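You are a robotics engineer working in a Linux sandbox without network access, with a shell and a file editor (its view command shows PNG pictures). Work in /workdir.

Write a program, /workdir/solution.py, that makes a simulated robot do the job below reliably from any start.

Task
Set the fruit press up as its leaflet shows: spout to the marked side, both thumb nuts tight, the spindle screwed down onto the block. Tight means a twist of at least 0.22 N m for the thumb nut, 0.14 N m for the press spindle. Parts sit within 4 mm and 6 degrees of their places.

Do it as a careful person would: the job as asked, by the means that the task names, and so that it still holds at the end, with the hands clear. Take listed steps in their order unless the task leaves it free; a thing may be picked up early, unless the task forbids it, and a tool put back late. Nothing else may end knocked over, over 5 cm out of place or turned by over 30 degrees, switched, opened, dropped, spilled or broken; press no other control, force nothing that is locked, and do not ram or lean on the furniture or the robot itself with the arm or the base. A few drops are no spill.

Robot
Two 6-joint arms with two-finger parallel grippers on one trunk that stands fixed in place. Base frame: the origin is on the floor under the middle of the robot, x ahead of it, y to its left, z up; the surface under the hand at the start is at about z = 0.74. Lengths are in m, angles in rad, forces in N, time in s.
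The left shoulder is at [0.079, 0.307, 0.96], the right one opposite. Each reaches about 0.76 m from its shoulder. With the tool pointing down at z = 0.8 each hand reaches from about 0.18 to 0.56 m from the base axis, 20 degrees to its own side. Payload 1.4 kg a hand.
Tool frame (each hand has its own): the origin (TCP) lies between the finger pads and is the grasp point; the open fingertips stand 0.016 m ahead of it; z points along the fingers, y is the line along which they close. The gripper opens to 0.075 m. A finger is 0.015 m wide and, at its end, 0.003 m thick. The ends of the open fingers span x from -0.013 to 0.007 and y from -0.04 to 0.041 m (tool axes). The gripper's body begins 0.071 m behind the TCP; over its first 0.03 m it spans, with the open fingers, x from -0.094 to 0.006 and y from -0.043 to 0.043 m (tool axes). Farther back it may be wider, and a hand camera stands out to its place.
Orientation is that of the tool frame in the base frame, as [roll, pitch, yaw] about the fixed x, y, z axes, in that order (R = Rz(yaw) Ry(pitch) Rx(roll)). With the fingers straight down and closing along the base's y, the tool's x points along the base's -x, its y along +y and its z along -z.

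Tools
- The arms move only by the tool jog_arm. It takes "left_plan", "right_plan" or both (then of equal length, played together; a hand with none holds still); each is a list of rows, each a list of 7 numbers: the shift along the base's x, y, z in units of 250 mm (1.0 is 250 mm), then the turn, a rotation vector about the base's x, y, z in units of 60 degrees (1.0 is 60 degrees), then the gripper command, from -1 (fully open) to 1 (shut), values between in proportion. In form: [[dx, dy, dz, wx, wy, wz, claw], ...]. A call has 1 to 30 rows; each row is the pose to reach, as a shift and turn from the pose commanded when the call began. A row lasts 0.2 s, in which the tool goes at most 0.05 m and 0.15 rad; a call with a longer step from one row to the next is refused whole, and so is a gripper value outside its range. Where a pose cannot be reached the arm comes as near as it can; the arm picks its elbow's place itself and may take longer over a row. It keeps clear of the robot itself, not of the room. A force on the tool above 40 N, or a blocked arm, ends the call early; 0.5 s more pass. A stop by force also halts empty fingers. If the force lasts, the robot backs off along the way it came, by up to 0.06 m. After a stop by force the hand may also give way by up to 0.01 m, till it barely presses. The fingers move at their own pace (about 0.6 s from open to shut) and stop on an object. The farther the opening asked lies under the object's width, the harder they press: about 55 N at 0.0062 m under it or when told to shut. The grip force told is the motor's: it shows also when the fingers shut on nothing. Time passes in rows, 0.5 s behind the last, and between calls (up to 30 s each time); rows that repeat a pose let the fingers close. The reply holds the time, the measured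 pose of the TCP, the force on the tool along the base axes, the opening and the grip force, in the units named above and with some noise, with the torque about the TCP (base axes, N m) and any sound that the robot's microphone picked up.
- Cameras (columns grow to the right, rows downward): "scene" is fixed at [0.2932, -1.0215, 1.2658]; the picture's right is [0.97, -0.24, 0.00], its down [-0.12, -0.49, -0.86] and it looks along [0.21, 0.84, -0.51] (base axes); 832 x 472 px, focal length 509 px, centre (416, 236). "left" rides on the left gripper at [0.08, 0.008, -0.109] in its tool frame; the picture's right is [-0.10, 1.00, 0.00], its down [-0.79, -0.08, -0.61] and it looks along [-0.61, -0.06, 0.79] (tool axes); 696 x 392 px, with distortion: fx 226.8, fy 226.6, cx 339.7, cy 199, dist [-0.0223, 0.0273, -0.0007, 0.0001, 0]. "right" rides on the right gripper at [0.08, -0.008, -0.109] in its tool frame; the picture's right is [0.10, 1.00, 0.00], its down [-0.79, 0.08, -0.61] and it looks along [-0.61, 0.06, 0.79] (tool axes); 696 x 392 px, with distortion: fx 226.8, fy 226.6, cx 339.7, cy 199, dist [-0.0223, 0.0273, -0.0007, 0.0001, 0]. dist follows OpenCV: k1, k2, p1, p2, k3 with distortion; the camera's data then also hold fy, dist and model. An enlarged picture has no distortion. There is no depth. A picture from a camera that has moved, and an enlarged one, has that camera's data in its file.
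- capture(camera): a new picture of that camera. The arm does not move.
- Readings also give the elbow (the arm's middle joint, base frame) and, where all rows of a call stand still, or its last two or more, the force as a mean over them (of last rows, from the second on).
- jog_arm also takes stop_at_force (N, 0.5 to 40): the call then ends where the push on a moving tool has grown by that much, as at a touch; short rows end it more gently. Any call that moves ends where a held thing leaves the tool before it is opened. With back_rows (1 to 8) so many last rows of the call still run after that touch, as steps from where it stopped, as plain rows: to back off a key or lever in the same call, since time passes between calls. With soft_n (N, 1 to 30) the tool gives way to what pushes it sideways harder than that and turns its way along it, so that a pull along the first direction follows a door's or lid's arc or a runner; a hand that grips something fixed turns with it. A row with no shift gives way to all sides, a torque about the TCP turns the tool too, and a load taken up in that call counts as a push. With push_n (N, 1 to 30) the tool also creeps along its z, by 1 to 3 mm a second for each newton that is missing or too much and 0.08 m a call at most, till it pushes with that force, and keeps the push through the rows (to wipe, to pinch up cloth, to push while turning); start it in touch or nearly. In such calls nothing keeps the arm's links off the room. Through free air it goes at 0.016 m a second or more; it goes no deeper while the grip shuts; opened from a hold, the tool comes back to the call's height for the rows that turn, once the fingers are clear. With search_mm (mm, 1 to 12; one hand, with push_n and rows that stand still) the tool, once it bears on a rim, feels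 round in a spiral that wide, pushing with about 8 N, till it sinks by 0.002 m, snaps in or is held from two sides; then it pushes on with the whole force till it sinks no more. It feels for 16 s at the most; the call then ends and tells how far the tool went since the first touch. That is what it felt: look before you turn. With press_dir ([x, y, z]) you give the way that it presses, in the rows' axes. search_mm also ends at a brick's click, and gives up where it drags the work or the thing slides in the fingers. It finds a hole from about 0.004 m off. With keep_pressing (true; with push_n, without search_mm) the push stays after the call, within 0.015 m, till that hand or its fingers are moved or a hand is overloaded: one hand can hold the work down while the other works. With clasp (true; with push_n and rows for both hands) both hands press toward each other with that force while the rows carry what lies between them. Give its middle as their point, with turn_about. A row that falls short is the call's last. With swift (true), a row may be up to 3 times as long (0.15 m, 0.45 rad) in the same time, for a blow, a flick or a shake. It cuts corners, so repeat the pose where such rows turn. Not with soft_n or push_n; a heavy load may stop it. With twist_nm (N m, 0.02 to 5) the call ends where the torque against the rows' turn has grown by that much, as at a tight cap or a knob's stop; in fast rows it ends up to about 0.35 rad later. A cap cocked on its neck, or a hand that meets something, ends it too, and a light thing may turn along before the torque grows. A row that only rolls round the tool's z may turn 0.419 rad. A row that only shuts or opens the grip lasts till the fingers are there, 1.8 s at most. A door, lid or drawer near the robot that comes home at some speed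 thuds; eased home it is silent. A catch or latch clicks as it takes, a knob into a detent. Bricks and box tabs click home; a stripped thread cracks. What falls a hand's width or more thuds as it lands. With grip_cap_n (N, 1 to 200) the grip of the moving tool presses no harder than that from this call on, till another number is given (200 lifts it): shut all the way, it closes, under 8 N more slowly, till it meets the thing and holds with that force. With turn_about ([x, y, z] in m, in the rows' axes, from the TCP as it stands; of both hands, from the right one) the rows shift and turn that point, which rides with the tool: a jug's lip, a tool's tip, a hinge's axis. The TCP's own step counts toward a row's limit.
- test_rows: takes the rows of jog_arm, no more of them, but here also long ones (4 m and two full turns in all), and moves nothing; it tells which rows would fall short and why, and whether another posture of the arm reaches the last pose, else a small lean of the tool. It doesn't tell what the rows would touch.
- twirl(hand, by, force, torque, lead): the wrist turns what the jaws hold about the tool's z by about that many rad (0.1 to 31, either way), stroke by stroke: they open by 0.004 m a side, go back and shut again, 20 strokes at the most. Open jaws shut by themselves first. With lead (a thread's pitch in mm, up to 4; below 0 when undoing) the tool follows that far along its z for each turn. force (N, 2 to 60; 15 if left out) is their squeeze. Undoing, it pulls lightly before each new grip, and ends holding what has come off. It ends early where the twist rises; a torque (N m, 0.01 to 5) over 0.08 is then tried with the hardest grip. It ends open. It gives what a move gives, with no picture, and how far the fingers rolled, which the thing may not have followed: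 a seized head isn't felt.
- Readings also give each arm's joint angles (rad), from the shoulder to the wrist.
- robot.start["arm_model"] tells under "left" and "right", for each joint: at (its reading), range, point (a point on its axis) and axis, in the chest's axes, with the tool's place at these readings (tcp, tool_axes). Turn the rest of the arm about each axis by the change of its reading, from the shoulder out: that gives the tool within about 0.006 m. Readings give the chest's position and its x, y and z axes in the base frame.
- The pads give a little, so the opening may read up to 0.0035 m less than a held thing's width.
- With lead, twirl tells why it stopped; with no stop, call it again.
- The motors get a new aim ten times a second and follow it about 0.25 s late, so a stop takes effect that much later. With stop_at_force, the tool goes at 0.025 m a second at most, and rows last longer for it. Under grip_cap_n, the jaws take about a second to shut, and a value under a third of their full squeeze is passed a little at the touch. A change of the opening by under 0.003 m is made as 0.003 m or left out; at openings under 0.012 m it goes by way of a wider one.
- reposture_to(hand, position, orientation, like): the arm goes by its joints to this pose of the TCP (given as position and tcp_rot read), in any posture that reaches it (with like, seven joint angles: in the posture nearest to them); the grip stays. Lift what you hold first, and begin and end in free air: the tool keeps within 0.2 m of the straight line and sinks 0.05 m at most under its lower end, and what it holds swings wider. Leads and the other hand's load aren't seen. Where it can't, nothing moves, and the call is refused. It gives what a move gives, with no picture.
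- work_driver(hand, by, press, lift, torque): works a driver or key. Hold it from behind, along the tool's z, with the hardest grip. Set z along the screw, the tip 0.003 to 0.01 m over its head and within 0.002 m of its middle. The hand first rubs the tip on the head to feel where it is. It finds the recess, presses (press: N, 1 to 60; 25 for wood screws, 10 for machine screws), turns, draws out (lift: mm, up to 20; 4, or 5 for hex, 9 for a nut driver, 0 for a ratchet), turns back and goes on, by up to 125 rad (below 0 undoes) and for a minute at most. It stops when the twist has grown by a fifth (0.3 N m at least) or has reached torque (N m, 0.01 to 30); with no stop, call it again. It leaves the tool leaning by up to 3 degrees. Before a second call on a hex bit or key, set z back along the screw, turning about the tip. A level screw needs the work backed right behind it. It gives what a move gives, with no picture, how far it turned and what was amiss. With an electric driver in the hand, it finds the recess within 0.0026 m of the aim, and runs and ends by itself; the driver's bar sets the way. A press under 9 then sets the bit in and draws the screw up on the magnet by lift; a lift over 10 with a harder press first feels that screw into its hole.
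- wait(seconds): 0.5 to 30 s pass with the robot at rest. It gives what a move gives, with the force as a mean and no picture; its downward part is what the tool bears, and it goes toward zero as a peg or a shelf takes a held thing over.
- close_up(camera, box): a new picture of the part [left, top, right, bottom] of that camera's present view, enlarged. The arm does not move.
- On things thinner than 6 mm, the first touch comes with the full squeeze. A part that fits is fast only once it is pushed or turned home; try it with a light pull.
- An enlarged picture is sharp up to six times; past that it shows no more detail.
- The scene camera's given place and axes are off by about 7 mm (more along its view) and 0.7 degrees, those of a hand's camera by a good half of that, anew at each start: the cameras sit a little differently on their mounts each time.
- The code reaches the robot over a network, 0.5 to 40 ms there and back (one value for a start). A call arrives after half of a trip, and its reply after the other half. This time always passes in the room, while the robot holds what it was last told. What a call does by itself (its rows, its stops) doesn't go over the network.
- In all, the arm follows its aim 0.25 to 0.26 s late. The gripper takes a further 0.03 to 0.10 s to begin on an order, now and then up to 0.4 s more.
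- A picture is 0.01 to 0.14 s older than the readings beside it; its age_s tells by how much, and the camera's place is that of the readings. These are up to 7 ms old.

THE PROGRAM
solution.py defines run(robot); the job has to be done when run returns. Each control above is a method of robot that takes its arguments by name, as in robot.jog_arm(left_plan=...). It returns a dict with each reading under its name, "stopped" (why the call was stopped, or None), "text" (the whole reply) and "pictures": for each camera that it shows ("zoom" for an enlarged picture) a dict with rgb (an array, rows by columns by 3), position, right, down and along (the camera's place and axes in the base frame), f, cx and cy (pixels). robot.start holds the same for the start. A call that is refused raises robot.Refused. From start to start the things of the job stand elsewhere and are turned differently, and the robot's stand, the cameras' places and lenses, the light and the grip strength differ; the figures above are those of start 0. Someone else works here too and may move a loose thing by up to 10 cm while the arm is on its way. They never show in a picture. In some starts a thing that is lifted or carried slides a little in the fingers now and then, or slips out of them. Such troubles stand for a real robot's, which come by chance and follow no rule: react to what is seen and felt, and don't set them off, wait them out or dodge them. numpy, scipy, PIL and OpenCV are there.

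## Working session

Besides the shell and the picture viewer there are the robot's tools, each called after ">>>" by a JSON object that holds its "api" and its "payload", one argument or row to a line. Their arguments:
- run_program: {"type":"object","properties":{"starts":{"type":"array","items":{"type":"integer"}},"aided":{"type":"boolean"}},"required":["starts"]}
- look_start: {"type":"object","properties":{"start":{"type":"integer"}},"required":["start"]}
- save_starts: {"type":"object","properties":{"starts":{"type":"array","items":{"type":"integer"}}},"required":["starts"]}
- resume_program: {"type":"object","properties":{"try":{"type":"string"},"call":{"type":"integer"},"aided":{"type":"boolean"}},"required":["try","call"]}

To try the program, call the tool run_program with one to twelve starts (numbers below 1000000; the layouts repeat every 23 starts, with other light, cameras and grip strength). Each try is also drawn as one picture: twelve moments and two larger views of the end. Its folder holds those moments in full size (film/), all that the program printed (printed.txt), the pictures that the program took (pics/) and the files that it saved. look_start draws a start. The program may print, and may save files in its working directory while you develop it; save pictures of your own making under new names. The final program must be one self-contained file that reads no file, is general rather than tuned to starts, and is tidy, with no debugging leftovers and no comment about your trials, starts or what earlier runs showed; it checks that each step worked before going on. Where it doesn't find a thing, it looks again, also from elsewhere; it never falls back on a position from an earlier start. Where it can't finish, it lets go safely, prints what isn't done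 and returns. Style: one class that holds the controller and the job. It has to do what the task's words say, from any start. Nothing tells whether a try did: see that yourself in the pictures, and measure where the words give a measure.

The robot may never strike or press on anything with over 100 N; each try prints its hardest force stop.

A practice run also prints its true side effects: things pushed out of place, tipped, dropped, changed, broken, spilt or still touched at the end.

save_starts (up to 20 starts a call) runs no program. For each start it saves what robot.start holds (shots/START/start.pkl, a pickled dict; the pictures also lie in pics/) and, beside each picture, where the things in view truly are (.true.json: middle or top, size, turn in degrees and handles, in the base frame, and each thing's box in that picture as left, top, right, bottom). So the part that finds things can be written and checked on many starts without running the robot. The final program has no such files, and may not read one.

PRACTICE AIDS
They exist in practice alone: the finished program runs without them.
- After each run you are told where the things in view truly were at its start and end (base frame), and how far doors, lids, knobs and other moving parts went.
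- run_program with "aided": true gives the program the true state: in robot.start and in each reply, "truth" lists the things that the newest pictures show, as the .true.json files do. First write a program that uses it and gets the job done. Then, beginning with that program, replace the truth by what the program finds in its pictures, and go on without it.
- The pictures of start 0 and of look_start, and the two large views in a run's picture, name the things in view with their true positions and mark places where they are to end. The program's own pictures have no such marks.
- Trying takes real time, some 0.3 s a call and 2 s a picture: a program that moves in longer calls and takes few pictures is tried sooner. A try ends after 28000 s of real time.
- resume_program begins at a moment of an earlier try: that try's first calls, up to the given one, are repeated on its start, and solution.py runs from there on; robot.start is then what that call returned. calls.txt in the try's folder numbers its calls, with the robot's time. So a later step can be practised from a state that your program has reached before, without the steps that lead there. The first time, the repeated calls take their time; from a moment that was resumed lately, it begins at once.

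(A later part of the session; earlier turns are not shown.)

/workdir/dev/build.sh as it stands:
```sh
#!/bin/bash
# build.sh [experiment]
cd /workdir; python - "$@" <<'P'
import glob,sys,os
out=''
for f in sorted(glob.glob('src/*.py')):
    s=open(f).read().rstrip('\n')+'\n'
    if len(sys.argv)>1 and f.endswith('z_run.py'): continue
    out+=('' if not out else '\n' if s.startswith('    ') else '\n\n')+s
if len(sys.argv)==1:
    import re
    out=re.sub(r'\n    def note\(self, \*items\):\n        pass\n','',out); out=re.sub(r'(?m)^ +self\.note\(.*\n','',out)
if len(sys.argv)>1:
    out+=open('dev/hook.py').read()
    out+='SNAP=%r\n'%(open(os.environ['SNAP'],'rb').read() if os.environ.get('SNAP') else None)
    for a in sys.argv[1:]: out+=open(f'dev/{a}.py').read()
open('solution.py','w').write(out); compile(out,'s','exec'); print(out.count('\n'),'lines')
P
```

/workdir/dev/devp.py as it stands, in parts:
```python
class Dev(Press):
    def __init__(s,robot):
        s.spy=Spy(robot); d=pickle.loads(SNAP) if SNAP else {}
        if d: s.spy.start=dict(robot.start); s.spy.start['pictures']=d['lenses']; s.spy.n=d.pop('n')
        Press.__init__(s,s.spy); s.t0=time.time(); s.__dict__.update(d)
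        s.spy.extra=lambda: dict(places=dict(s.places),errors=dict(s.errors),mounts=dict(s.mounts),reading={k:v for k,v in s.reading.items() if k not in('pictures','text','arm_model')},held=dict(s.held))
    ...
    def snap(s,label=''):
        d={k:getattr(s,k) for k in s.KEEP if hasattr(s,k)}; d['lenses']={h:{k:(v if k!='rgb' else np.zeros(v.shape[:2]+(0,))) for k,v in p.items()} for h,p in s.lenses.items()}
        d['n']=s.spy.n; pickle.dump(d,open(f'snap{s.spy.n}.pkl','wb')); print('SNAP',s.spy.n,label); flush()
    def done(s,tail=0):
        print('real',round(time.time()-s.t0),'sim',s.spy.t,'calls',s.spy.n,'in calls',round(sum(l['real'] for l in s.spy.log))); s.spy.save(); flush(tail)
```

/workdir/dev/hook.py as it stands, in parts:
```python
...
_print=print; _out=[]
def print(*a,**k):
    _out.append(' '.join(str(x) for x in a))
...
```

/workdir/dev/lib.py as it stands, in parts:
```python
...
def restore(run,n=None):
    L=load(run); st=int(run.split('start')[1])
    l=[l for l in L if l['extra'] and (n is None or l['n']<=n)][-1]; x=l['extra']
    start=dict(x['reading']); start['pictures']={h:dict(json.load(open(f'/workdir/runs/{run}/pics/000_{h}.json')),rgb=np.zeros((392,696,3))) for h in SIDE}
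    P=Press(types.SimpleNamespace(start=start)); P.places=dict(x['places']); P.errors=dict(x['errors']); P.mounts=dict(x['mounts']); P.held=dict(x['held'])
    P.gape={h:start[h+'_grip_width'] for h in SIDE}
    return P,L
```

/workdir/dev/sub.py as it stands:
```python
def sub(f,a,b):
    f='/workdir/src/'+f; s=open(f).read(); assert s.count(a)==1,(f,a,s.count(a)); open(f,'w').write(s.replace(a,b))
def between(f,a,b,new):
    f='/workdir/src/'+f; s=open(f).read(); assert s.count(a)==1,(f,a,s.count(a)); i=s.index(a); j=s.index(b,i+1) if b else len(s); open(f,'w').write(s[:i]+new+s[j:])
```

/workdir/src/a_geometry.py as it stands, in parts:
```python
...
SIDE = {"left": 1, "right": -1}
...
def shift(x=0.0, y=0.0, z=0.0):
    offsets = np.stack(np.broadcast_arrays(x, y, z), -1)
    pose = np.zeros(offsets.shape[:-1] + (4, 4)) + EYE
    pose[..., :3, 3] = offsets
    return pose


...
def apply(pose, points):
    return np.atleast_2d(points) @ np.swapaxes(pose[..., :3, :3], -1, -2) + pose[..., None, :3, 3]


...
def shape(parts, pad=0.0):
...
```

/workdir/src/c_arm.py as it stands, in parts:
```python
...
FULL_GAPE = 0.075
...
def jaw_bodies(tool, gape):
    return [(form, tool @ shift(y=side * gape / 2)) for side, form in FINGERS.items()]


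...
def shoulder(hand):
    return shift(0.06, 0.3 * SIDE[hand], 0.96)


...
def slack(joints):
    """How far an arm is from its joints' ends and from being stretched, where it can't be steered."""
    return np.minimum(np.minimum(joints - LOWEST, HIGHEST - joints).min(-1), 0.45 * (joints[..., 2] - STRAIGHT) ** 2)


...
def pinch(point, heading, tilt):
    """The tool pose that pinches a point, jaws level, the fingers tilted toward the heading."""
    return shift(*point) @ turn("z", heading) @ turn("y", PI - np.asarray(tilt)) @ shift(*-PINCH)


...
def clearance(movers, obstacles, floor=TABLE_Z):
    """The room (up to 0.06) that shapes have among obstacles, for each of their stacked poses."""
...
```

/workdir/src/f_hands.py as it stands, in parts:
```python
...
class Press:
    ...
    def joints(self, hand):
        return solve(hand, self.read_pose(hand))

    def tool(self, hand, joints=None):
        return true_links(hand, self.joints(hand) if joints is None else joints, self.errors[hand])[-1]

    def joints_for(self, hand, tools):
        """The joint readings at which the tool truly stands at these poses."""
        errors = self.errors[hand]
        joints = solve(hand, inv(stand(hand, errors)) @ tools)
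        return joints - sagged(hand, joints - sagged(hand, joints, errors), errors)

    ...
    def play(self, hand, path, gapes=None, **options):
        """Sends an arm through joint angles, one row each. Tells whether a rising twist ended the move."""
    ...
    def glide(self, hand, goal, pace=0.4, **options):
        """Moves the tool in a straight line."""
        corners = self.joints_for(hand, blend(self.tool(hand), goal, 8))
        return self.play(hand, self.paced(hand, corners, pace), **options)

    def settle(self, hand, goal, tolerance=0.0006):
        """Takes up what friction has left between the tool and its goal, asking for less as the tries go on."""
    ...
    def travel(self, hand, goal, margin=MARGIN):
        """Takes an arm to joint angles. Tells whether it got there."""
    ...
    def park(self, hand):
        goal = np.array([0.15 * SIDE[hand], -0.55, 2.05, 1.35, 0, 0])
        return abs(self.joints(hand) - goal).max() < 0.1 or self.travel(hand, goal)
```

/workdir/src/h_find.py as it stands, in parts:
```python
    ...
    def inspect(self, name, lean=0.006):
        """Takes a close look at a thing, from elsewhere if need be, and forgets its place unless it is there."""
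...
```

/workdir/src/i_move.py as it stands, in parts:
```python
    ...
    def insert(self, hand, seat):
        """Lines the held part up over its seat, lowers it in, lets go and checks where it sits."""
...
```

View /tmp/k3.png

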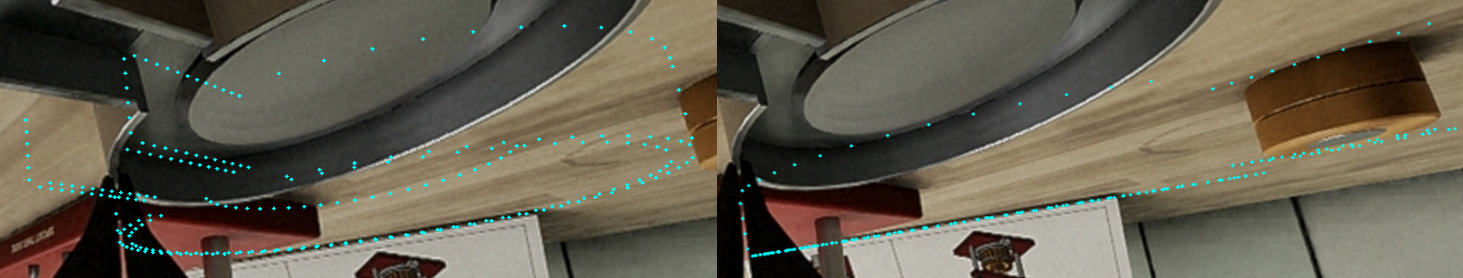

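```bash
cd /workdir; cat > dev/mksnap.py <<'E'
from lib import *
run,n=sys.argv[1],int(sys.argv[2]); P,L=restore(run,n)
assert [l for l in L if l['n']==n][0]['name']=='close_up'
l=[l for l in L if l['n']==n][0]
pl=dict(P.places)
if l.get('fit') and l['tag']=='look' and l['fit'][3]>.5: pl[l['fit'][0]]=l['fit'][2]
rd=l['extra']['reading']
d=dict(places=pl,errors=P.errors,mounts=P.mounts,held=P.held,gape=P.gape,bench=pl['frame'],fence=(.5,-1),n=n,reading=rd,
  lenses={h:{k:(v if k!='rgb' else np.zeros(v.shape[:2]+(0,))) for k,v in p.items()} for h,p in P.lenses.items()})
pickle.dump(d,open('/tmp/snap.pkl','wb')); print(list(pl))
E
sed -i 's/if d: s.spy.start=dict(robot.start);/if d: s.spy.start={**d.get("reading",{}),**robot.start};/' dev/devp.py
cat > /tmp/ed.py <<'E'
import sys; sys.path.insert(0,'/workdir/dev')
from sub import *
between('e_grips.py','def towing_grips','def spindle_grips','''def dragging(name, top, offsets):
    """How a part out of reach is handled: by shut fingers that bear on its top."""
    poses = np.vstack([pinch((x, 0, top), 0, np.radians([40, 45, 50, 55])) for x in offsets])
    poses = shift(z=top - clearance(jaw_bodies(poses, 0), [], -1 + top) - top + 1 - 0) @ poses
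    return poses


''')
E
cp -r src /tmp/src_bak7; cat > dev/e15.py <<'E'
def run(robot):
    p=Dev(robot)
    def tr(tag):
        print('TRUE',tag,[(t['centre'],t['yaw'],t['tilt']) for t in p.spy.truth if t['name']=='cross beam'],'tool',p.tool(h)[:3,3],'F',p.reading[h+'_contact_force'])
    try:
        for h,mode in (('left',6),('left',3),('right','pos')):
            for s in SIDE: p.park(s)
            p.inspect('beam')
            for s in SIDE: p.park(s)
            B=p.places['beam']; inward=np.arctan2(*(shoulder(h)-B)[1::-1,3])
            d=-1 if mode==3 else 1
            if mode==3: inward+=.3
            out=np.arctan2(*(B-shoulder(h))[1::-1,3])
            goal=shift(*apply(B,(0,0,.022))[0])@pinch((0,0,0),out,np.radians(50))@shift(-.007,0,-.007)
            p.gape[h]=0.0; p.worker=h
            print('slack',slack(p.joints_for(h,goal)),p.travel(h,p.joints_for(h,shift(z=.03)@goal)))
            p.glide(h,shift(z=.004)@goal,.2); p.settle(h,shift(z=.004)@goal,.0015); tr('hover')
            pull=shift(.05*d*np.cos(inward),.05*d*np.sin(inward))
            if mode=='pos':
                p.glide(h,shift(z=-.03)@goal,.2); tr('pressed'); p.glide(h,pull@p.tool(h),.15); tr('dragged')
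            else:
                o=dict(push_n=mode,press_dir=[0,0,-1])
                p.play(h,np.tile(p.joints(h),(8,1)),**o); tr('pressed'); p.glide(h,pull@p.tool(h),.15,**o); tr('dragged')
            p.glide(h,shift(z=.04)@p.tool(h),.3); tr('lifted'); p.settle(h,shift(z=.05)@pull@goal,.004); tr('up'); p.places['beam']=pull@B; p.worker=None; p.gape[h]=FULL_GAPE
    except Exception: print(traceback.format_exc())
    finally:
        for l in _out:
            if not ' lead ' in l: _print(l[:260] if l[:5]!='Trace' else l[-400:])
        p.done(1)
E
cd dev; OMP_NUM_THREADS=1 python mksnap.py 030_start81 413; cd ..; SNAP=/tmp/snap.pkl dev/build.sh devp e15; sed -n 411,415p runs/030_start81/calls.txt | cut -c1-150
```

```text
['frame', 'leaflet', 'rest', 'nut 1', 'nut 2', 'spindle', 'pan', 'basket', 'plate', 'block', 'beam']
2004 lines
411 479.5 s close_up
412 482.1 s jog_arm
413 482.1 s close_up
414 489.0 s jog_arm
415 489.1 s close_up
```

>>> {"api": "resume_program", "payload": {
  "try": "030_start81",
  "call": 413,
  "aided": true
}}

```text
start 81: the program ran to its end; ended at 503 s after 7 calls; force stops 0; side effects: press beam is still touched; picture: runs/031_start81/film.png
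truly, at the start (base frame, m): juice pan middle [0.493, -0.011, 0.751], turned 94.0 degrees; slatted press basket middle [0.319, -0.383, 0.782], turned -12.0 degrees; pressing plate middle [0.334, 0.12, 0.754], turned 88.0 degrees; packing block middle [0.311, -0.024, 0.756], turned 129.0 degrees; cross beam middle [0.632, -0.149, 0.751], turned 97.0 degrees; thumb nut middle [0.483, -0.47, 0.793], turned -107.0 degrees; thumb nut middle [0.468, -0.518, 0.793], turned -107.0 degrees; press spindle middle [0.555, -0.73, 0.748], turned -166.0 degrees; press frame middle [0.495, -0.25, 0.833], turned -90.0 degrees; spindle rest middle [0.467, -0.523, 0.761], turned -107.0 degrees
truly, at the end (base frame, m): juice pan middle [0.479, -0.251, 0.777], turned -90.0 degrees; slatted press basket middle [0.494, -0.252, 0.812], turned 135.0 degrees; pressing plate middle [0.495, -0.251, 0.846], turned 27.0 degrees; packing block middle [0.494, -0.25, 0.86], turned 96.0 degrees; cross beam middle [0.673, -0.059, 0.751], turned 97.0 degrees; thumb nut middle [0.483, -0.47, 0.793], turned -107.0 degrees; thumb nut middle [0.468, -0.518, 0.793], turned -107.0 degrees; press spindle middle [0.555, -0.73, 0.748], turned -166.0 degrees; press frame middle [0.495, -0.25, 0.833], turned -90.0 degrees; press leaflet middle [0.82, -0.361, 0.873], turned -90.0 degrees; spindle rest middle [0.467, -0.523, 0.761], turned -107.0 degrees
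[416 490s] look right beam 0.91 [-0.2, -1.1, -0.4, -0.2, -0.1, 0.1] vs true [-0.8, 3.0, -1.3, -0.2, -0.2, 179.8]
slack -0.008356515944655446 True
Traceback (most recent call last):
  File "solution.py", line 1992, in run
    p.glide(h,shift(z=.004)@goal,.2); p.settle(h,shift(z=.004)@goal,.0015); tr('hover')
                                      ~~~~~~~~^^^^^^^^^^^^^^^^^^^^^^^^^^^^
  File "solution.py", line 938, in settle
    raise InterruptedError(f"something holds the {hand} hand up")
InterruptedError: something holds the left hand up

real 15 sim 503.4 calls 420 in calls 14
```

```bash
cd /workdir; wc -l src/*; cat dev/build.sh; cat src/i_move.py
```

```text
  219 src/a_geometry.py
   88 src/b_parts.py
  148 src/c_arm.py
  234 src/d_vision.py
  108 src/e_grips.py
  217 src/f_hands.py
  174 src/g_sight.py
  170 src/h_find.py
  375 src/i_move.py
  109 src/k_screw.py
   36 src/m_job.py
    2 src/z_run.py
 1880 total
#!/bin/bash
# build.sh [experiment]
cd /workdir; python - "$@" <<'P'
import glob,sys,os
out=''
for f in sorted(glob.glob('src/*.py')):
    s=open(f).read().rstrip('\n')+'\n'
    if len(sys.argv)>1 and f.endswith('z_run.py'): continue
    out+=('' if not out else '\n' if s.startswith('    ') else '\n\n')+s
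if len(sys.argv)==1:
    import re
    out=re.sub(r'\n    def note\(self, \*items\):\n        pass\n','',out); out=re.sub(r'(?m)^ +self\.note\(.*\n','',out)
if len(sys.argv)>1:
    out+=open('dev/hook.py').read()
    out+='SNAP=%r\n'%(open(os.environ['SNAP'],'rb').read() if os.environ.get('SNAP') else None)
    for a in sys.argv[1:]: out+=open(f'dev/{a}.py').read()
open('solution.py','w').write(out); compile(out,'s','exec'); print(out.count('\n'),'lines')
P
    # Planning the moves of parts.

    def stance_costs(self, hand, part, poses, rise):
        """What it costs to stand at each grip of a part in each pose, to back off and to rise from there."""
        tools = poses[:, None] @ part["grips"]
        stages = np.array([tools, tools @ shift(z=-RUN_UP / 2), tools @ shift(z=-RUN_UP), shift(z=rise) @ tools])
        joints = self.joints_for(hand, stages)
        free = slack(joints).min(0)
        level = abs(tools[..., 2, 1]) < 0.4
        costs = np.where((free > 0.03 * part["spare"]) & level, 0.15 / (abs(free) + 0.05), np.inf)
        index = np.nonzero(np.isfinite(costs))
        if len(index[0]):
            bodies = self.arm(hand, joints[(slice(None), *index)], part["gape"])[BARE_ARM]
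            rooms = clearance(bodies, self.things(part["name"]), TABLE_Z - 0.003)
            room = np.minimum(rooms.min(0), rooms[2] - 0.006)
            costs[index] += np.where(room > 0.0025 * part["spare"], 0.005 / (abs(room) + 1e-9), np.inf)
            costs[index] += 0.3 * (1 + tools[index][:, 2, 2])
        return costs + part["penalties"] / 2

    def seat_costs(self, hand, part, seats):
        """The stance costs at a seat, for grips that also leave a straight way between it and free air."""
        costs = self.stance_costs(hand, part, seats, part["depth"] + HOVER)
        costs[:, part["penalties"] >= ROUGH] = np.inf
        index = np.nonzero(np.isfinite(costs))
        if len(index[0]):
            offsets = EXITS @ self.bench[:3, :3].T + [0, 0, part["depth"] + HOVER]
            poses = rigid(np.eye(3), offsets)[:, :, None] @ seats[index[0]]
            joints = self.joints_for(hand, poses @ part["grips"][index[1]])
            bodies = self.arm(hand, joints, part["gape"])[BARE_ARM] + [(SHAPES[part["name"]], poses)]
            rooms = np.where(slack(joints) > 0.03 * part["spare"], clearance(bodies, self.things(part["name"])), 0)
            room = np.where(rooms > MARGIN, np.minimum.accumulate(rooms, axis=1), 0).max((0, 1))
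            costs[index] += np.where(room > 0.006 * part["spare"], 0.004 / (abs(room) + 1e-9), np.inf)
        return costs

    def seat_of(self, name):
        """Where a part belongs: on the frame's axes, drawn halfway to the middle of the part that it sits on."""
        part, frame = PARTS[name], self.places["frame"]
        below = (inv(frame) @ self.places[part["on"]])[:2, 3]
        return frame @ shift(*(below if name == "spindle" else below / 2)) @ part["at"]

    def free_spots(self, name, rest, count):
        """Those of so many random spots on the table where a part could be put down to rest in this pose."""
        x, y, spin = self.random.uniform((-0.42, -0.24, -PI), (0.42, 0.12, PI), (count, 3)).T
        spots = self.bench @ shift(x, y) @ turn("z", spin) @ rest
        above = np.array([spots, shift(z=0.08) @ spots])
        return spots[clearance([(SHAPES[name], above)], self.things(name), 0).min(0) > 0.03]

    def in_hand(self, hand):
        """How the held part is handled: by the one grip that it has, with less to spare."""
        name, pose = self.held[hand]
        return dict(PARTS[name], grips=inv(pose)[None], penalties=np.zeros(1), spare=0.2)

    def choose_grip(self, name):
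        """The hand and tool pose to take a part with: for its seat if that is easy, else for a stop on the table."""
        part, options = PARTS[name], []
        starts, seats = self.places[name] @ part["turns"], self.seat_of(name) @ part["seatings"]
        for hand in SIDE:
            takes = self.stance_costs(hand, part, starts, LIFT)
            totals = takes + np.minimum(self.seat_costs(hand, part, seats).min(0), DETOUR)
            first, grip = np.unravel_index(np.argmin(totals), totals.shape)
            options.append((totals[first, grip], hand, starts[first] @ part["grips"][grip]))
        cost, hand, tool = min(options, key=lambda option: option[0])
        self.note("plan", name, (cost, hand, tool, tool, True))
        return (hand, tool) if np.isfinite(cost) else None

    def choose_tow(self, hand):
        """The tool pose at which to catch hold of the beam, and the pull that brings it nearer past other things."""
        beam, options = self.places["beam"], []
        starts, inward = beam @ EITHER_WAY, np.arctan2(*(shoulder(hand) - beam)[1::-1, 3])
        for aside in np.linspace(-0.9, 0.9, 7):
            pull = shift(*np.outer([np.cos(inward + aside), np.sin(inward + aside)], [0, 0.03, 0.06]))
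            costs = np.max([self.stance_costs(hand, TOWING, step @ starts, 0.01) for step in pull], 0)
            for first, grip in zip(*np.nonzero(costs < costs.min() + 2)):
                tool = starts[first] @ TOWING["grips"][grip]
                swept = pull[:, None] @ blend(beam, tool @ squeezed("beam", inv(tool) @ beam), 3)
                room = clearance([(SHAPES["beam"], swept)], self.things("beam"), 0).min()
                options.append((costs[first, grip] + aside ** 2 - 100 * min(room, 0.02), tool, pull[-1]))
        if not options:
            raise RuntimeError("no hand can reach the beam")
        self.note("plan", "beam", (min(o[0] for o in options), hand, min(options, key=lambda option: option[0])[1], beam, True))
        return min(options, key=lambda option: option[0])[1:]

    def choose_stop(self, hand):
        """The cost and the pose of the best stop on the table for a new grip. Every other trial is near the best."""
        hold = self.in_hand(hand)
        name, part, regrips = hold["name"], PARTS[hold["name"]], []
        on_side = name == "block" and hold["grips"][0, 2, 2] > -0.3
        spots = self.free_spots(name, RESTING[name][int(on_side)], 5000)
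        for side in SIDE:
            puts = np.minimum(self.seat_costs(side, part, self.seat_of(name) @ part["seatings"]).min(0), 3 * DETOUR)
            good = np.argsort(puts)[:60]
            regrips.append((side, dict(part, grips=part["grips"][good], penalties=part["penalties"][good]), puts[good]))
        cost, stop, centre = np.inf, None, None
        for trial in range(min(len(spots), 600)):
            if trial > 160 and cost < DETOUR + 2:
                break
            near = trial % 2 and trial > 60 and stop is not None
            index = np.argmin(norm(gap(centre, spots) * [1, 1, 0, 0, 0, 0.1], axis=1)) if near else 0
            spot, spots = spots[index], np.delete(spots, index, 0)
            ways = spot @ part["turns"]
            drops = self.stance_costs(hand, hold, ways, LIFT)[:, 0] + 1
            if drops.min() + 1 < cost:
                again = min((self.stance_costs(side, some, ways, LIFT) + puts).min() for side, some, puts in regrips)
                if drops.min() + again < cost:
                    cost, stop, centre = drops.min() + again, ways[np.argmin(drops)], spot
        return cost, stop

    def choose_end(self, hand):
        """Where the held part goes next, and whether that is its seat or a stop on the table."""
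        hold = self.in_hand(hand)
        seats = self.seat_of(hold["name"]) @ (FINE_WAYS if len(hold["seatings"]) > 2 else hold["seatings"])
        costs = self.seat_costs(hand, hold, seats)[:, 0]
        options = [(costs.min(), seats[np.argmin(costs)], True)]
        if costs.min() > DETOUR + 1:
            options.append((*self.choose_stop(hand), False))
        cost, end, final = min(options, key=lambda option: option[0])
        if np.isinf(cost):
            raise RuntimeError(f"there is no place for the {hold['name']}")
        self.note("plan", hold["name"], (cost, hand, end @ hold["grips"][0], end, final))
        return end, final

    # Moving parts.

    def holder(self, name):
        return next((hand for hand, load in self.held.items() if load and load[0] == name), None)

    def close_in(self, part, hand, goal):
        """Brings open jaws round a part, following the part if it stands a little off. Gives the tool's pose."""
        name = part["name"]
        self.park(OTHER[hand])
        self.worker, self.gape[hand] = hand, part["gape"]
        if not self.travel(hand, self.joints_for(hand, goal @ shift(z=-RUN_UP))):
            raise InterruptedError(f"no way to the {name}")
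        for back in (0.025, 0):
            before = self.places[name]
            found = self.look(hand, name)
            spin = 0 if len(part["turns"]) > 2 else gap(before, self.places[name])[5]
            if not found or abs(spin) > 0.25:
                raise InterruptedError(f"the {name} is not where it was")
            goal = shift(*self.places[name][:3, 3]) @ turn("z", spin) @ shift(*-before[:3, 3]) @ goal
            self.glide(hand, goal @ shift(z=-back), 0.3)
        self.settle(hand, goal)
        return goal

    def tow(self):
        """Draws the beam nearer. The fingers brush the table as they close, so that both catch it."""
        hand = self.nearer_first(self.places["beam"])[0]
        goal, pull = self.choose_tow(hand)
        goal = self.close_in(TOWING, hand, goal)
        self.glide(hand, shift(z=-0.007) @ goal, 0.15)
        if self.jaws(hand, 0, grip_cap_n=30) < 0.02:
            raise InterruptedError("the fingers missed the beam")
        self.note("towing", self.reading[hand + "_grip_width"])
        self.glide(hand, pull @ self.tool(hand), 0.2)
        self.note("towed", self.reading[hand + "_grip_width"], self.reading[hand + "_contact_force"])
        self.back_off(hand)
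        self.lost["beam"] = pull @ self.places.pop("beam")

    def take(self, name):
        """Grips a part and lifts it. A beam that lies too far for that is towed nearer instead."""
        part, choice = PARTS[name], self.choose_grip(name)
        if choice is None:
            if name != "beam":
                raise RuntimeError(f"no hand can reach the {name}")
            return self.tow()
        hand = choice[0]
        goal = self.close_in(part, *choice)
        width = self.jaws(hand, 0, grip_cap_n=200)
        self.note("took", hand, name, width)
        if not part["widths"].min() / 4 < width < part["widths"].max() + 0.008:
            raise InterruptedError(f"the fingers missed the {name}")
        self.held[hand] = (name, squeezed(name, inv(self.tool(hand)) @ self.places.pop(name)))
        self.aims[hand] = self.read_pose(hand)
        self.glide(hand, shift(z=LIFT) @ goal, 0.25)
        self.settle(hand, shift(z=LIFT) @ goal, 0.003)
        self.check_hold(hand)

    def check_hold(self, hand):
        """Looks how a part lies in the fingers. Tells whether it was made out there."""
        name, pose = self.held[hand]
        guess = self.tool(hand) @ pose
        for slop in (1, 3):
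            picture, doubt = self.close_look(hand, name, guess), slop ** 2 * spread(0.002, 0.002, 0.04, 0.04)
            seen, _, score = make_out(picture, name, guess, doubt, self.screens(hand, name), 0.008 * slop, 4 * slop)
            self.note("hold", hand, name, guess, seen, score)
            if convincing(name, score):
                self.held_at(hand, seen)
                return True
        return False

    def held_at(self, hand, seen):
        """Takes over where the held part is seen to be. One that has shifted much needs a new plan."""
        name, pose = self.held[hand]
        moved = gap(self.tool(hand) @ pose, seen)
        self.held[hand] = (name, inv(self.tool(hand)) @ seen)
        if norm(moved[:3]) > 0.015 or norm(moved[3:]) > 0.3:
            raise InterruptedError(f"the {name} has shifted in the fingers")

    def tool_for(self, hand, pose):
        """The tool pose that brings the held part to a pose."""
        return pose @ inv(self.held[hand][1])

    def let_go(self, hand):
        name, pose = self.held[hand]
        self.relax(hand)
        tool = self.tool(hand)
        self.places[name], self.held[hand] = tool @ pose, None
        self.jaws(hand, PARTS[name]["gape"])
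        self.glide(hand, tool @ shift(z=-RUN_UP), 0.3)

    def put_down(self, hand, spot):
        name = self.held[hand][0]
        if not self.travel(hand, self.joints_for(hand, self.tool_for(hand, shift(z=LIFT) @ spot))):
            raise InterruptedError(f"no way to put the {name} down")
        self.check_hold(hand)
        self.glide(hand, self.tool_for(hand, shift(z=0.01) @ spot), 0.2)
        self.glide(hand, self.tool_for(hand, shift(z=-0.003) @ spot), 0.15)
        self.let_go(hand)
        self.places[name] = spot
        if not self.look(hand, name):
            raise InterruptedError(f"the {name} is not where it was put")

    def watchers(self, hand, name, pose, eyes, beside=()):
        """Yields the working hand, and the other one both where it last looked from and at a new side."""
        watcher = OTHER[hand]
        yield from [hand, watcher] if eyes else [hand]
        if self.view(watcher, name, pose, [self.camera(hand)[:3, 3]] + eyes[-1:], beside, with_frame=True):
            eyes.append(self.camera(watcher)[:3, 3])
            yield watcher

    def line_up(self, hand, goal, eyes, beside):
        """Brings the held part to a pose at the frame, under the eyes of both cameras."""
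        name = self.held[hand][0]
        for _ in range(4):
            first = not eyes
            seen = self.gauge(name, self.tool(hand) @ self.held[hand][1], self.watchers(hand, name, goal, eyes, beside),
                              spread(0.003, 0.003, 0.04, 0.04))
            if seen is None:
                raise InterruptedError(f"the {name} can't be made out in the hand")
            self.held_at(hand, seen)
            miss = gap(seen, goal)
            self.note("miss", name, miss)
            if norm(miss[:2]) > 0.001 or abs(miss[2]) > 0.003 or norm(miss[3:]) > 0.02:
                self.settle(hand, self.tool_for(hand, goal), 0.0005)
            if norm(miss[:2]) < 0.002 and abs(miss[2]) < 0.005 and not first:
                return

    def lower(self, hand, seat, start):
        """Lowers the held part into its seat, and tries round about if it catches. Tells whether it sank."""
        def height():
            return (inv(seat) @ self.tool(hand) @ self.held[hand][1])[2, 3]

        def lead():
            return self.read_pose(hand)[2, 3] - self.aims[hand][2, 3]

        free, down = lead(), -0.003 if self.held[hand][0] in THREADS else 0.0012
        for attempt, radius in enumerate([0, *np.linspace(0.0018, 0.003, 7)]):
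            aim = seat @ shift(radius * np.cos(2.4 * attempt), radius * np.sin(2.4 * attempt))
            if attempt:
                start = height() + 0.003
                self.relax(hand)
                self.settle(hand, self.tool_for(hand, shift(z=start) @ aim), 0.001)
            levels = np.r_[start - 0.003, start - 0.006, np.arange(start - 0.009, 0, -0.007), -0.001, -0.003, -0.003]
            for level in levels:
                self.glide(hand, self.tool_for(hand, shift(z=max(level, -0.003)) @ aim), 0.15)
                self.note("miss", self.held[hand][0], gap(self.tool(hand) @ self.held[hand][1], seat))
                if height() < down or lead() > free + 0.01 and height() > level + 0.0035:
                    break
            if height() < 0.0035:
                return True
            self.note("caught", height(), lead() - free)
        return False

    def insert(self, hand, seat):
        """Lines the held part up over its seat, lowers it in, lets go and checks where it sits."""
        name = self.held[hand][0]
        depth, eyes = PARTS[name]["depth"], []
        above, below = self.joints_for(hand, self.tool_for(hand, shift(z=[depth + HOVER, 0]) @ seat))
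        path = self.arm(hand, above)[BARE_ARM] + self.arm(hand, below)[BARE_ARM]
        if not self.travel(hand, above):
            raise InterruptedError(f"no way to the seat of the {name}")
        self.check_hold(hand)
        self.line_up(hand, shift(z=depth + 0.004) @ seat, eyes, path)
        if not self.lower(hand, seat, depth + 0.004):
            self.relax(hand)
            self.settle(hand, self.tool_for(hand, shift(z=depth + HOVER) @ seat), 0.002)
            raise InterruptedError(f"the {name} doesn't go in")
        if name not in ("beam", "spindle"):
            self.line_up(hand, seat if name in THREADS else shift(z=0.001) @ seat, eyes, path)
        self.note("miss", name, gap(self.tool(hand) @ self.held[hand][1], seat))
        self.let_go(hand)
        hands = self.watchers(hand, name, seat, eyes)
        seen = self.gauge(name, self.places[name], hands, spread(0.003, 0.003, 0.03, 0.04))
        self.note("seated", name, seen, seat)
        if seen is None:
            raise InterruptedError(f"the {name} is not in its seat")
        self.places[name] = seen

    def seated(self, name):
        """Whether a part was seen in its seat. A thread centres its part by itself, so there the eye may be laxer."""
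        if name not in self.places:
            return False
        pose = inv(self.places["frame"] @ PARTS[name]["at"]) @ self.places[name]
        ways = len(PARTS[name]["seatings"])
        askew = abs(wrap(yaw_of(pose), 2 * PI / ways)) if ways < 3 else 0
        play = 0.008 if name in THREADS else 0.0032
        return norm(pose[:2, 3]) < play and pose[2, 3] < 0.005 and max(lean_of(pose), askew) < 0.075

    def square(self, name):
        """Takes a seated part to be level and at its seat's height, which is surer than any picture."""
        pose = self.places[name]
        self.places[name] = shift(*pose[:2, 3], self.seat_of(name)[2, 3]) @ turn("z", yaw_of(pose))

    def back_off(self, hand):
        """Opens an empty hand and draws it back from whatever it is at."""
        self.relax(hand)
        self.jaws(hand, min(max(self.gape[hand], self.reading[hand + "_grip_width"] + 0.02), FULL_GAPE))
        ways = shift(z=0.01) @ self.tool(hand) @ shift(z=-np.linspace(0.01, RUN_UP, 5))
        ways = ways[slack(self.joints_for(hand, ways)) > 0.04]
        if len(ways):
            self.glide(hand, ways[-1], 0.3)

    def set_aside(self, hand):
        """Puts a held part on a free spot of the table."""
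        hold = self.in_hand(hand)
        spots = np.vstack([self.free_spots(hold["name"], rest, 300) for rest in RESTING[hold["name"]]])
        ways = np.vstack(spots[:, None] @ hold["turns"])
        self.put_down(hand, ways[np.argmin(self.stance_costs(hand, hold, ways, LIFT))])

    def recover(self, name, mishaps):
        """Gets the hands free after a mishap and finds the part again, unless it is still well held."""
        hand = self.holder(name)
        if hand:
            self.relax(hand)
            if not self.check_hold(hand) and self.reading[hand + "_grip_width"] < 0.0015:
                return self.lose(hand)
            if mishaps % 3 == 0:
                self.set_aside(hand)
            return
        if self.worker:
            self.back_off(self.worker)
        seat = self.seat_of(name)
        if name in self.lost and name not in self.places and norm((self.lost[name] - seat)[:2, 3]) < 0.015:
            self.places[name] = shift(*seat[:3, 3]) @ turn("z", yaw_of(self.lost[name]))
        if name in self.places and not self.inspect(name) and norm((self.lost[name] - seat)[:2, 3]) < 0.015:
            self.places[name] = self.lost[name]
            self.inspect(name, 0.15)

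    def install(self, name):
        """Brings a part to its seat, by way of the table where the first grip doesn't suit, and tightens it."""
        mishaps = recovered = 0
        for _ in range(40):
            try:
                if recovered < mishaps:
                    recovered = mishaps
                    self.recover(name, mishaps)
                if not self.holder(name) and name not in self.places:
                    self.worker = None
                    self.find(name)
                    if name not in self.places:
                        raise RuntimeError(f"the {name} is not to be found")
                if self.seated(name):
                    return self.screw(name) if name in THREADS else self.square(name)
                hand = self.holder(name)
                if hand:
                    end, final = self.choose_end(hand)
                    self.insert(hand, end) if final else self.put_down(hand, end)
                else:
                    self.take(name)
            except InterruptedError as mishap:
                print(f"Trying again: {mishap}")
                mishaps += 1
                if mishaps > 12:
                    break
        raise RuntimeError(f"the {name} didn't get to its place")
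```

```bash
cd /workdir; cat src/f_hands.py; cat dev/e15.py
```

```text
MARGIN = 0.02
ROW_UNITS = np.repeat([0.25, PI / 3], 3)
EFFORT = np.array([0.5, 0.4, 0.35, 0.25, 0.2, 0.25])


class Press:
    """The controller of both arms and the job of setting the press up."""

    def __init__(self, robot):
        self.robot, self.reading = robot, robot.start
        self.random = np.random.default_rng(0)
        self.places, self.lost = {}, {}  # where things are, and where missing ones were last
        self.scores, self.sights, self.letterings = {}, [], []
        self.bench = shift(0.5, 0, TABLE_Z) @ turn("z", -PI / 2)  # the middle of the work area: ahead, then the frame
        self.fence = (0.25, STUD_TOP)  # how far back and how low an arm may go where things aren't known yet
        self.held, self.worker = dict.fromkeys(SIDE), None  # each hand's part with its pose in the tool's axes
        self.gape = dict.fromkeys(SIDE, FULL_GAPE)
        self.errors = dict.fromkeys(SIDE, USUAL_ERRORS)
        self.lenses = {hand: robot.start["pictures"][hand] for hand in SIDE}
        self.mounts = {hand: camera_mount(hand) for hand in SIDE}
        self.first_joints = {hand: self.joints(hand) for hand in SIDE}
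        self.aims = {hand: self.read_pose(hand) for hand in SIDE}

    # Where the arms are.

    def read_pose(self, hand):
        spin = Rotation.from_euler("xyz", self.reading[hand + "_tcp_rot"])
        return rigid(spin.as_matrix(), self.reading[hand + "_position"])

    def joints(self, hand):
        return solve(hand, self.read_pose(hand))

    def tool(self, hand, joints=None):
        return true_links(hand, self.joints(hand) if joints is None else joints, self.errors[hand])[-1]

    def joints_for(self, hand, tools):
        """The joint readings at which the tool truly stands at these poses."""
        errors = self.errors[hand]
        joints = solve(hand, inv(stand(hand, errors)) @ tools)
        return joints - sagged(hand, joints - sagged(hand, joints, errors), errors)

    def mount(self, hand):
        return nudge(EYE, np.r_[0, 0, 0, self.errors[hand][18:]]) @ self.mounts[hand]

    def camera(self, hand):
        return self.tool(hand) @ self.mount(hand)

    def arm(self, hand, joints=None, gape=None, load=None):
        """The shapes and poses of upper arm, forearm, wrist, hand, both fingers, camera and what is held."""
        frames = true_links(hand, self.joints(hand) if joints is None else joints, self.errors[hand])
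        gape = self.reading[hand + "_grip_width"] if gape is None else gape
        load = load or self.held[hand]
        bodies = [(form, frames[index]) for index, form in ARM_SHAPES.items()]
        bodies += jaw_bodies(frames[-1], gape) + [(CAMERA_SHAPE, frames[-1] @ self.mounts[hand])]
        return bodies + ([(SHAPES[load[0]], frames[-1] @ load[1])] if load else [])

    def things(self, *without):
        bodies = [(SHAPES[name], pose) for name, pose in self.places.items() if name not in without]
        return bodies + [(TRUNK, EYE)]

    def obstacles(self, hand, *without):
        """What a moving arm keeps clear of: things, the other arm, and the fence around and over the bench."""
        back, top = self.fence
        walls = [shift(y=back), *turn("z", np.array([-PI, PI]) / 2) @ shift(y=0.75), shift(z=top) @ turn("x", -PI / 2)]
        return self.things(*without) + self.arm(OTHER[hand]) + [(WALL, self.bench @ wall) for wall in walls]

    # Moving.

    def lose(self, hand):
        if self.held[hand]:
            name, pose = self.held[hand]
            self.lost[name], self.held[hand] = self.tool(hand) @ pose, None

    def play(self, hand, path, gapes=None, **options):
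        """Sends an arm through joint angles, one row each. Tells whether a rising twist ended the move."""
        poses = links(hand, path)[-1]
        gapes = np.broadcast_to(self.gape[hand] if gapes is None else gapes, len(poses))
        for first in range(0, len(poses), 30):
            part = slice(first, first + 30)
            before = self.read_pose(hand)
            rows = np.c_[gap(before, poses[part]) / ROW_UNITS, 1 - 2 * gapes[part] / FULL_GAPE]
            self.gape[hand] = gapes[part][-1]
            try:
                self.reading = self.robot.jog_arm(**{hand + "_plan": rows.tolist()}, **options)
            except self.robot.Refused as refusal:
                raise InterruptedError(str(refusal)) from refusal
            reached = self.read_pose(hand) if "out of reach" in self.reading["text"] else poses[part][-1]
            self.aims[hand] = nudge(self.aims[hand], gap(before, reached))
            if self.reading["stopped"]:
                self.aims[hand] = self.read_pose(hand)
                if "torque grew" in self.reading["stopped"]:
                    return True
                if "left the tool" in self.reading["stopped"]:
                    self.lose(hand)
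                raise InterruptedError(self.reading["stopped"])
            for side, load in self.held.items():
                if load and self.reading[side + "_grip_width"] < PARTS[load[0]]["widths"].min() / 4:
                    self.lose(side)
                    raise InterruptedError(f"the {load[0]} is not in the fingers")
            if hand == self.worker and "the other arm" in self.reading["text"]:
                self.park(OTHER[hand])
        return False

    def paced(self, hand, corners, pace, obstacles=None):
        """Rows along a path of joint angles, easing in and out, and slower where obstacles are near."""
        fine = np.vstack([np.linspace(a, b, 30) for a, b in zip(corners, corners[1:])])
        tools = links(hand, fine)[-1]
        steps = gap(tools[:-1], tools[1:])
        rows = np.max([norm(steps[:, :3], axis=1) / 0.04, norm(steps[:, 3:], axis=1) / 0.125,
                       abs(np.diff(fine, axis=0)).max(1) / 0.2], 0)
        if obstacles:
            rows /= np.clip(clearance(self.arm(hand, fine[1:]), obstacles) / 0.04, 0.3, 1)
        rows = np.r_[0, np.cumsum(rows + 1e-9)] / pace
        count = np.arange(1, int(rows[-1]) + 4)
        marks = np.cumsum(np.minimum(np.minimum(count, count[::-1]), 2.5))
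        return np.stack([np.interp(marks / marks[-1] * rows[-1], rows, column) for column in fine.T], -1)

    def glide(self, hand, goal, pace=0.4, **options):
        """Moves the tool in a straight line."""
        corners = self.joints_for(hand, blend(self.tool(hand), goal, 8))
        return self.play(hand, self.paced(hand, corners, pace), **options)

    def settle(self, hand, goal, tolerance=0.0006):
        """Takes up what friction has left between the tool and its goal, asking for less as the tries go on."""
        lead = np.zeros(3)
        for limit in np.maximum(tolerance, [0, 0, 0, 0.0008, 0.0011, 0.0014, 0.0018, 0.0022]):
            miss = gap(self.tool(hand), goal)
            if norm(miss[:3]) < limit and norm(miss[3:]) < 15 * limit:
                return
            lead += miss[:3]
            self.note("lead", hand, bool(self.held[hand]), norm(lead))
            if norm(lead) > (0.08 if self.held[hand] else 0.03):
                raise InterruptedError(f"something holds the {hand} hand up")
            if norm(miss[:3]) > 0.004 or norm(miss[3:]) > 0.04:
                self.glide(hand, goal, 0.2)
            else:
                self.play(hand, self.joints_for(hand, goal)[None])

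    def relax(self, hand):
        """Takes back the lead that the command has gained on the tool, under a load or against a stop."""
        now = self.read_pose(hand)
        lead = gap(self.aims[hand], now)
        size = max(norm(lead[:3]) / 0.02, norm(lead[3:]) / 0.1)
        if size > 0.15:
            self.play(hand, solve(hand, nudge(now, np.linspace(0.25, 1, 4)[:, None] * lead / max(size, 1))))

    def jaws(self, hand, gape, **options):
        self.play(hand, np.tile(self.joints(hand), (2, 1)), gape, **options)
        return self.reading[hand + "_grip_width"]

    def waypoints(self, hand, ends):
        """Poses to pass through on a way: above and short of its ends, and scattered about."""
        axis = shift(*shoulder(hand)[:2, 3])
        tools = []
        for end in inv(axis) @ self.tool(hand, ends):
            tools.append(rigid(np.eye(3), EXITS[:, 1:].reshape(-1, 3) @ self.bench[:3, :3].T) @ end)
            bearing, out = np.arctan2(end[1, 3], end[0, 3]), np.hypot(end[0, 3], end[1, 3])
            level = turn("z", -bearing) @ end
            back, up = (grid.ravel() for grid in np.meshgrid([0, 0.04, 0.09, 0.15], [0.02, 0.05, 0.09, 0.14, 0.2]))
            tools.append(turn("z", bearing) @ shift(x=-back, z=up) @ level)
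            swing, reach, height, twist = self.random.uniform((-1, 0.2, 0.82, -1.4), (1, 0.55, 1.08, 1.4), (200, 4)).T
            twisted = rigid((turn("z", twist) @ level)[:, :3, :3], np.tile(level[:3, 3], (200, 1)))
            tools.append(turn("z", bearing + swing) @ shift(x=reach - out, z=height - end[2, 3]) @ twisted)
        joints = self.joints_for(hand, axis @ np.vstack(tools))
        return joints[slack(joints) > 0.08]

    def route(self, hand, goal, margin, widening):
        """Joint angles to pass through to a goal, or None. The room kept widens from that at its ends to the margin."""
        obstacles = self.obstacles(hand)
        gape = max(self.gape[hand], self.reading[hand + "_grip_width"])
        ends = np.array([self.joints(hand), goal])
        rooms = clearance(self.arm(hand, ends, gape), obstacles)
        tips = self.tool(hand, ends)[:, :3, 3]

        def fits(joints):
            bodies = self.arm(hand, joints, gape)
            away = norm(bodies[GRIPPER][0][1][:, None, :3, 3] - tips, axis=2)
            need = np.minimum(np.minimum(0.8 * rooms, rooms) - 0.002 + widening * away, margin).min(1)
            upright = not self.held[hand] or self.held[hand][0] == "spindle" or bodies[-1][1][:, 2, 2] > upright_limit
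            return (clearance(bodies, obstacles) >= need) & upright

        def passable(a, b):
            return fits(np.linspace(a, b, int(norm((b - a) * EFFORT) / 0.011) + 3)).all()

        upright_limit = self.arm(hand, ends)[-1][1][:, 2, 2].min() - 0.07
        if passable(*ends):
            return ends
        nodes = self.waypoints(hand, ends)
        nodes = np.vstack([ends, nodes[fits(nodes)]])
        lengths = norm((nodes[:, None] - nodes) * EFFORT, axis=2) + 0.002
        near = lengths <= np.sort(lengths, axis=1)[:, [min(14, len(nodes) - 1)]]
        path = lazy_path(lengths * (near | near.T), lambda a, b: passable(nodes[a], nodes[b]))
        if path is None:
            return None
        corners = [0]
        while corners[-1] != 1:
            later = path[path.index(corners[-1]) + 1:]
            corners.append(next((b for b in later[:0:-1] if passable(nodes[corners[-1]], nodes[b])), later[0]))
        return nodes[corners]

    def travel(self, hand, goal, margin=MARGIN):
        """Takes an arm to joint angles. Tells whether it got there."""
        routes = (self.route(hand, goal, margin, widening) for widening in (0.15, 0.05, 0.02, 0.005))
        corners = next((route for route in routes if route is not None), None)
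        if corners is None:
            return False
        legs = zip(corners, corners[1:]) if self.held[hand] else [corners]
        for leg in legs:
            rows = self.paced(hand, leg, 0.75 if self.held[hand] else 1.0, self.things())
            self.play(hand, np.vstack([rows, leg[-1]]))
            if self.held[hand]:
                self.settle(hand, self.tool(hand, leg[-1]), 0.003)
        return True

    def park(self, hand):
        goal = np.array([0.15 * SIDE[hand], -0.55, 2.05, 1.35, 0, 0])
        return abs(self.joints(hand) - goal).max() < 0.1 or self.travel(hand, goal)
def run(robot):
    p=Dev(robot)
    def tr(tag):
        print('TRUE',tag,[(t['centre'],t['yaw'],t['tilt']) for t in p.spy.truth if t['name']=='cross beam'],'tool',p.tool(h)[:3,3],'F',p.reading[h+'_contact_force'])
    try:
        for h,mode in (('left',6),('left',3),('right','pos')):
            for s in SIDE: p.park(s)
            p.inspect('beam')
            for s in SIDE: p.park(s)
            B=p.places['beam']; inward=np.arctan2(*(shoulder(h)-B)[1::-1,3])
            d=-1 if mode==3 else 1
            if mode==3: inward+=.3
            out=np.arctan2(*(B-shoulder(h))[1::-1,3])
            goal=shift(*apply(B,(0,0,.022))[0])@pinch((0,0,0),out,np.radians(50))@shift(-.007,0,-.007)
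            p.gape[h]=0.0; p.worker=h
            print('slack',slack(p.joints_for(h,goal)),p.travel(h,p.joints_for(h,shift(z=.03)@goal)))
            p.glide(h,shift(z=.004)@goal,.2); p.settle(h,shift(z=.004)@goal,.0015); tr('hover')
            pull=shift(.05*d*np.cos(inward),.05*d*np.sin(inward))
            if mode=='pos':
                p.glide(h,shift(z=-.03)@goal,.2); tr('pressed'); p.glide(h,pull@p.tool(h),.15); tr('dragged')
            else:
                o=dict(push_n=mode,press_dir=[0,0,-1])
                p.play(h,np.tile(p.joints(h),(8,1)),**o); tr('pressed'); p.glide(h,pull@p.tool(h),.15,**o); tr('dragged')
            p.glide(h,shift(z=.04)@p.tool(h),.3); tr('lifted'); p.settle(h,shift(z=.05)@pull@goal,.004); tr('up'); p.places['beam']=pull@B; p.worker=None; p.gape[h]=FULL_GAPE
    except Exception: print(traceback.format_exc())
    finally:
        for l in _out:
            if not ' lead ' in l: _print(l[:260] if l[:5]!='Trace' else l[-400:])
        p.done(1)
```

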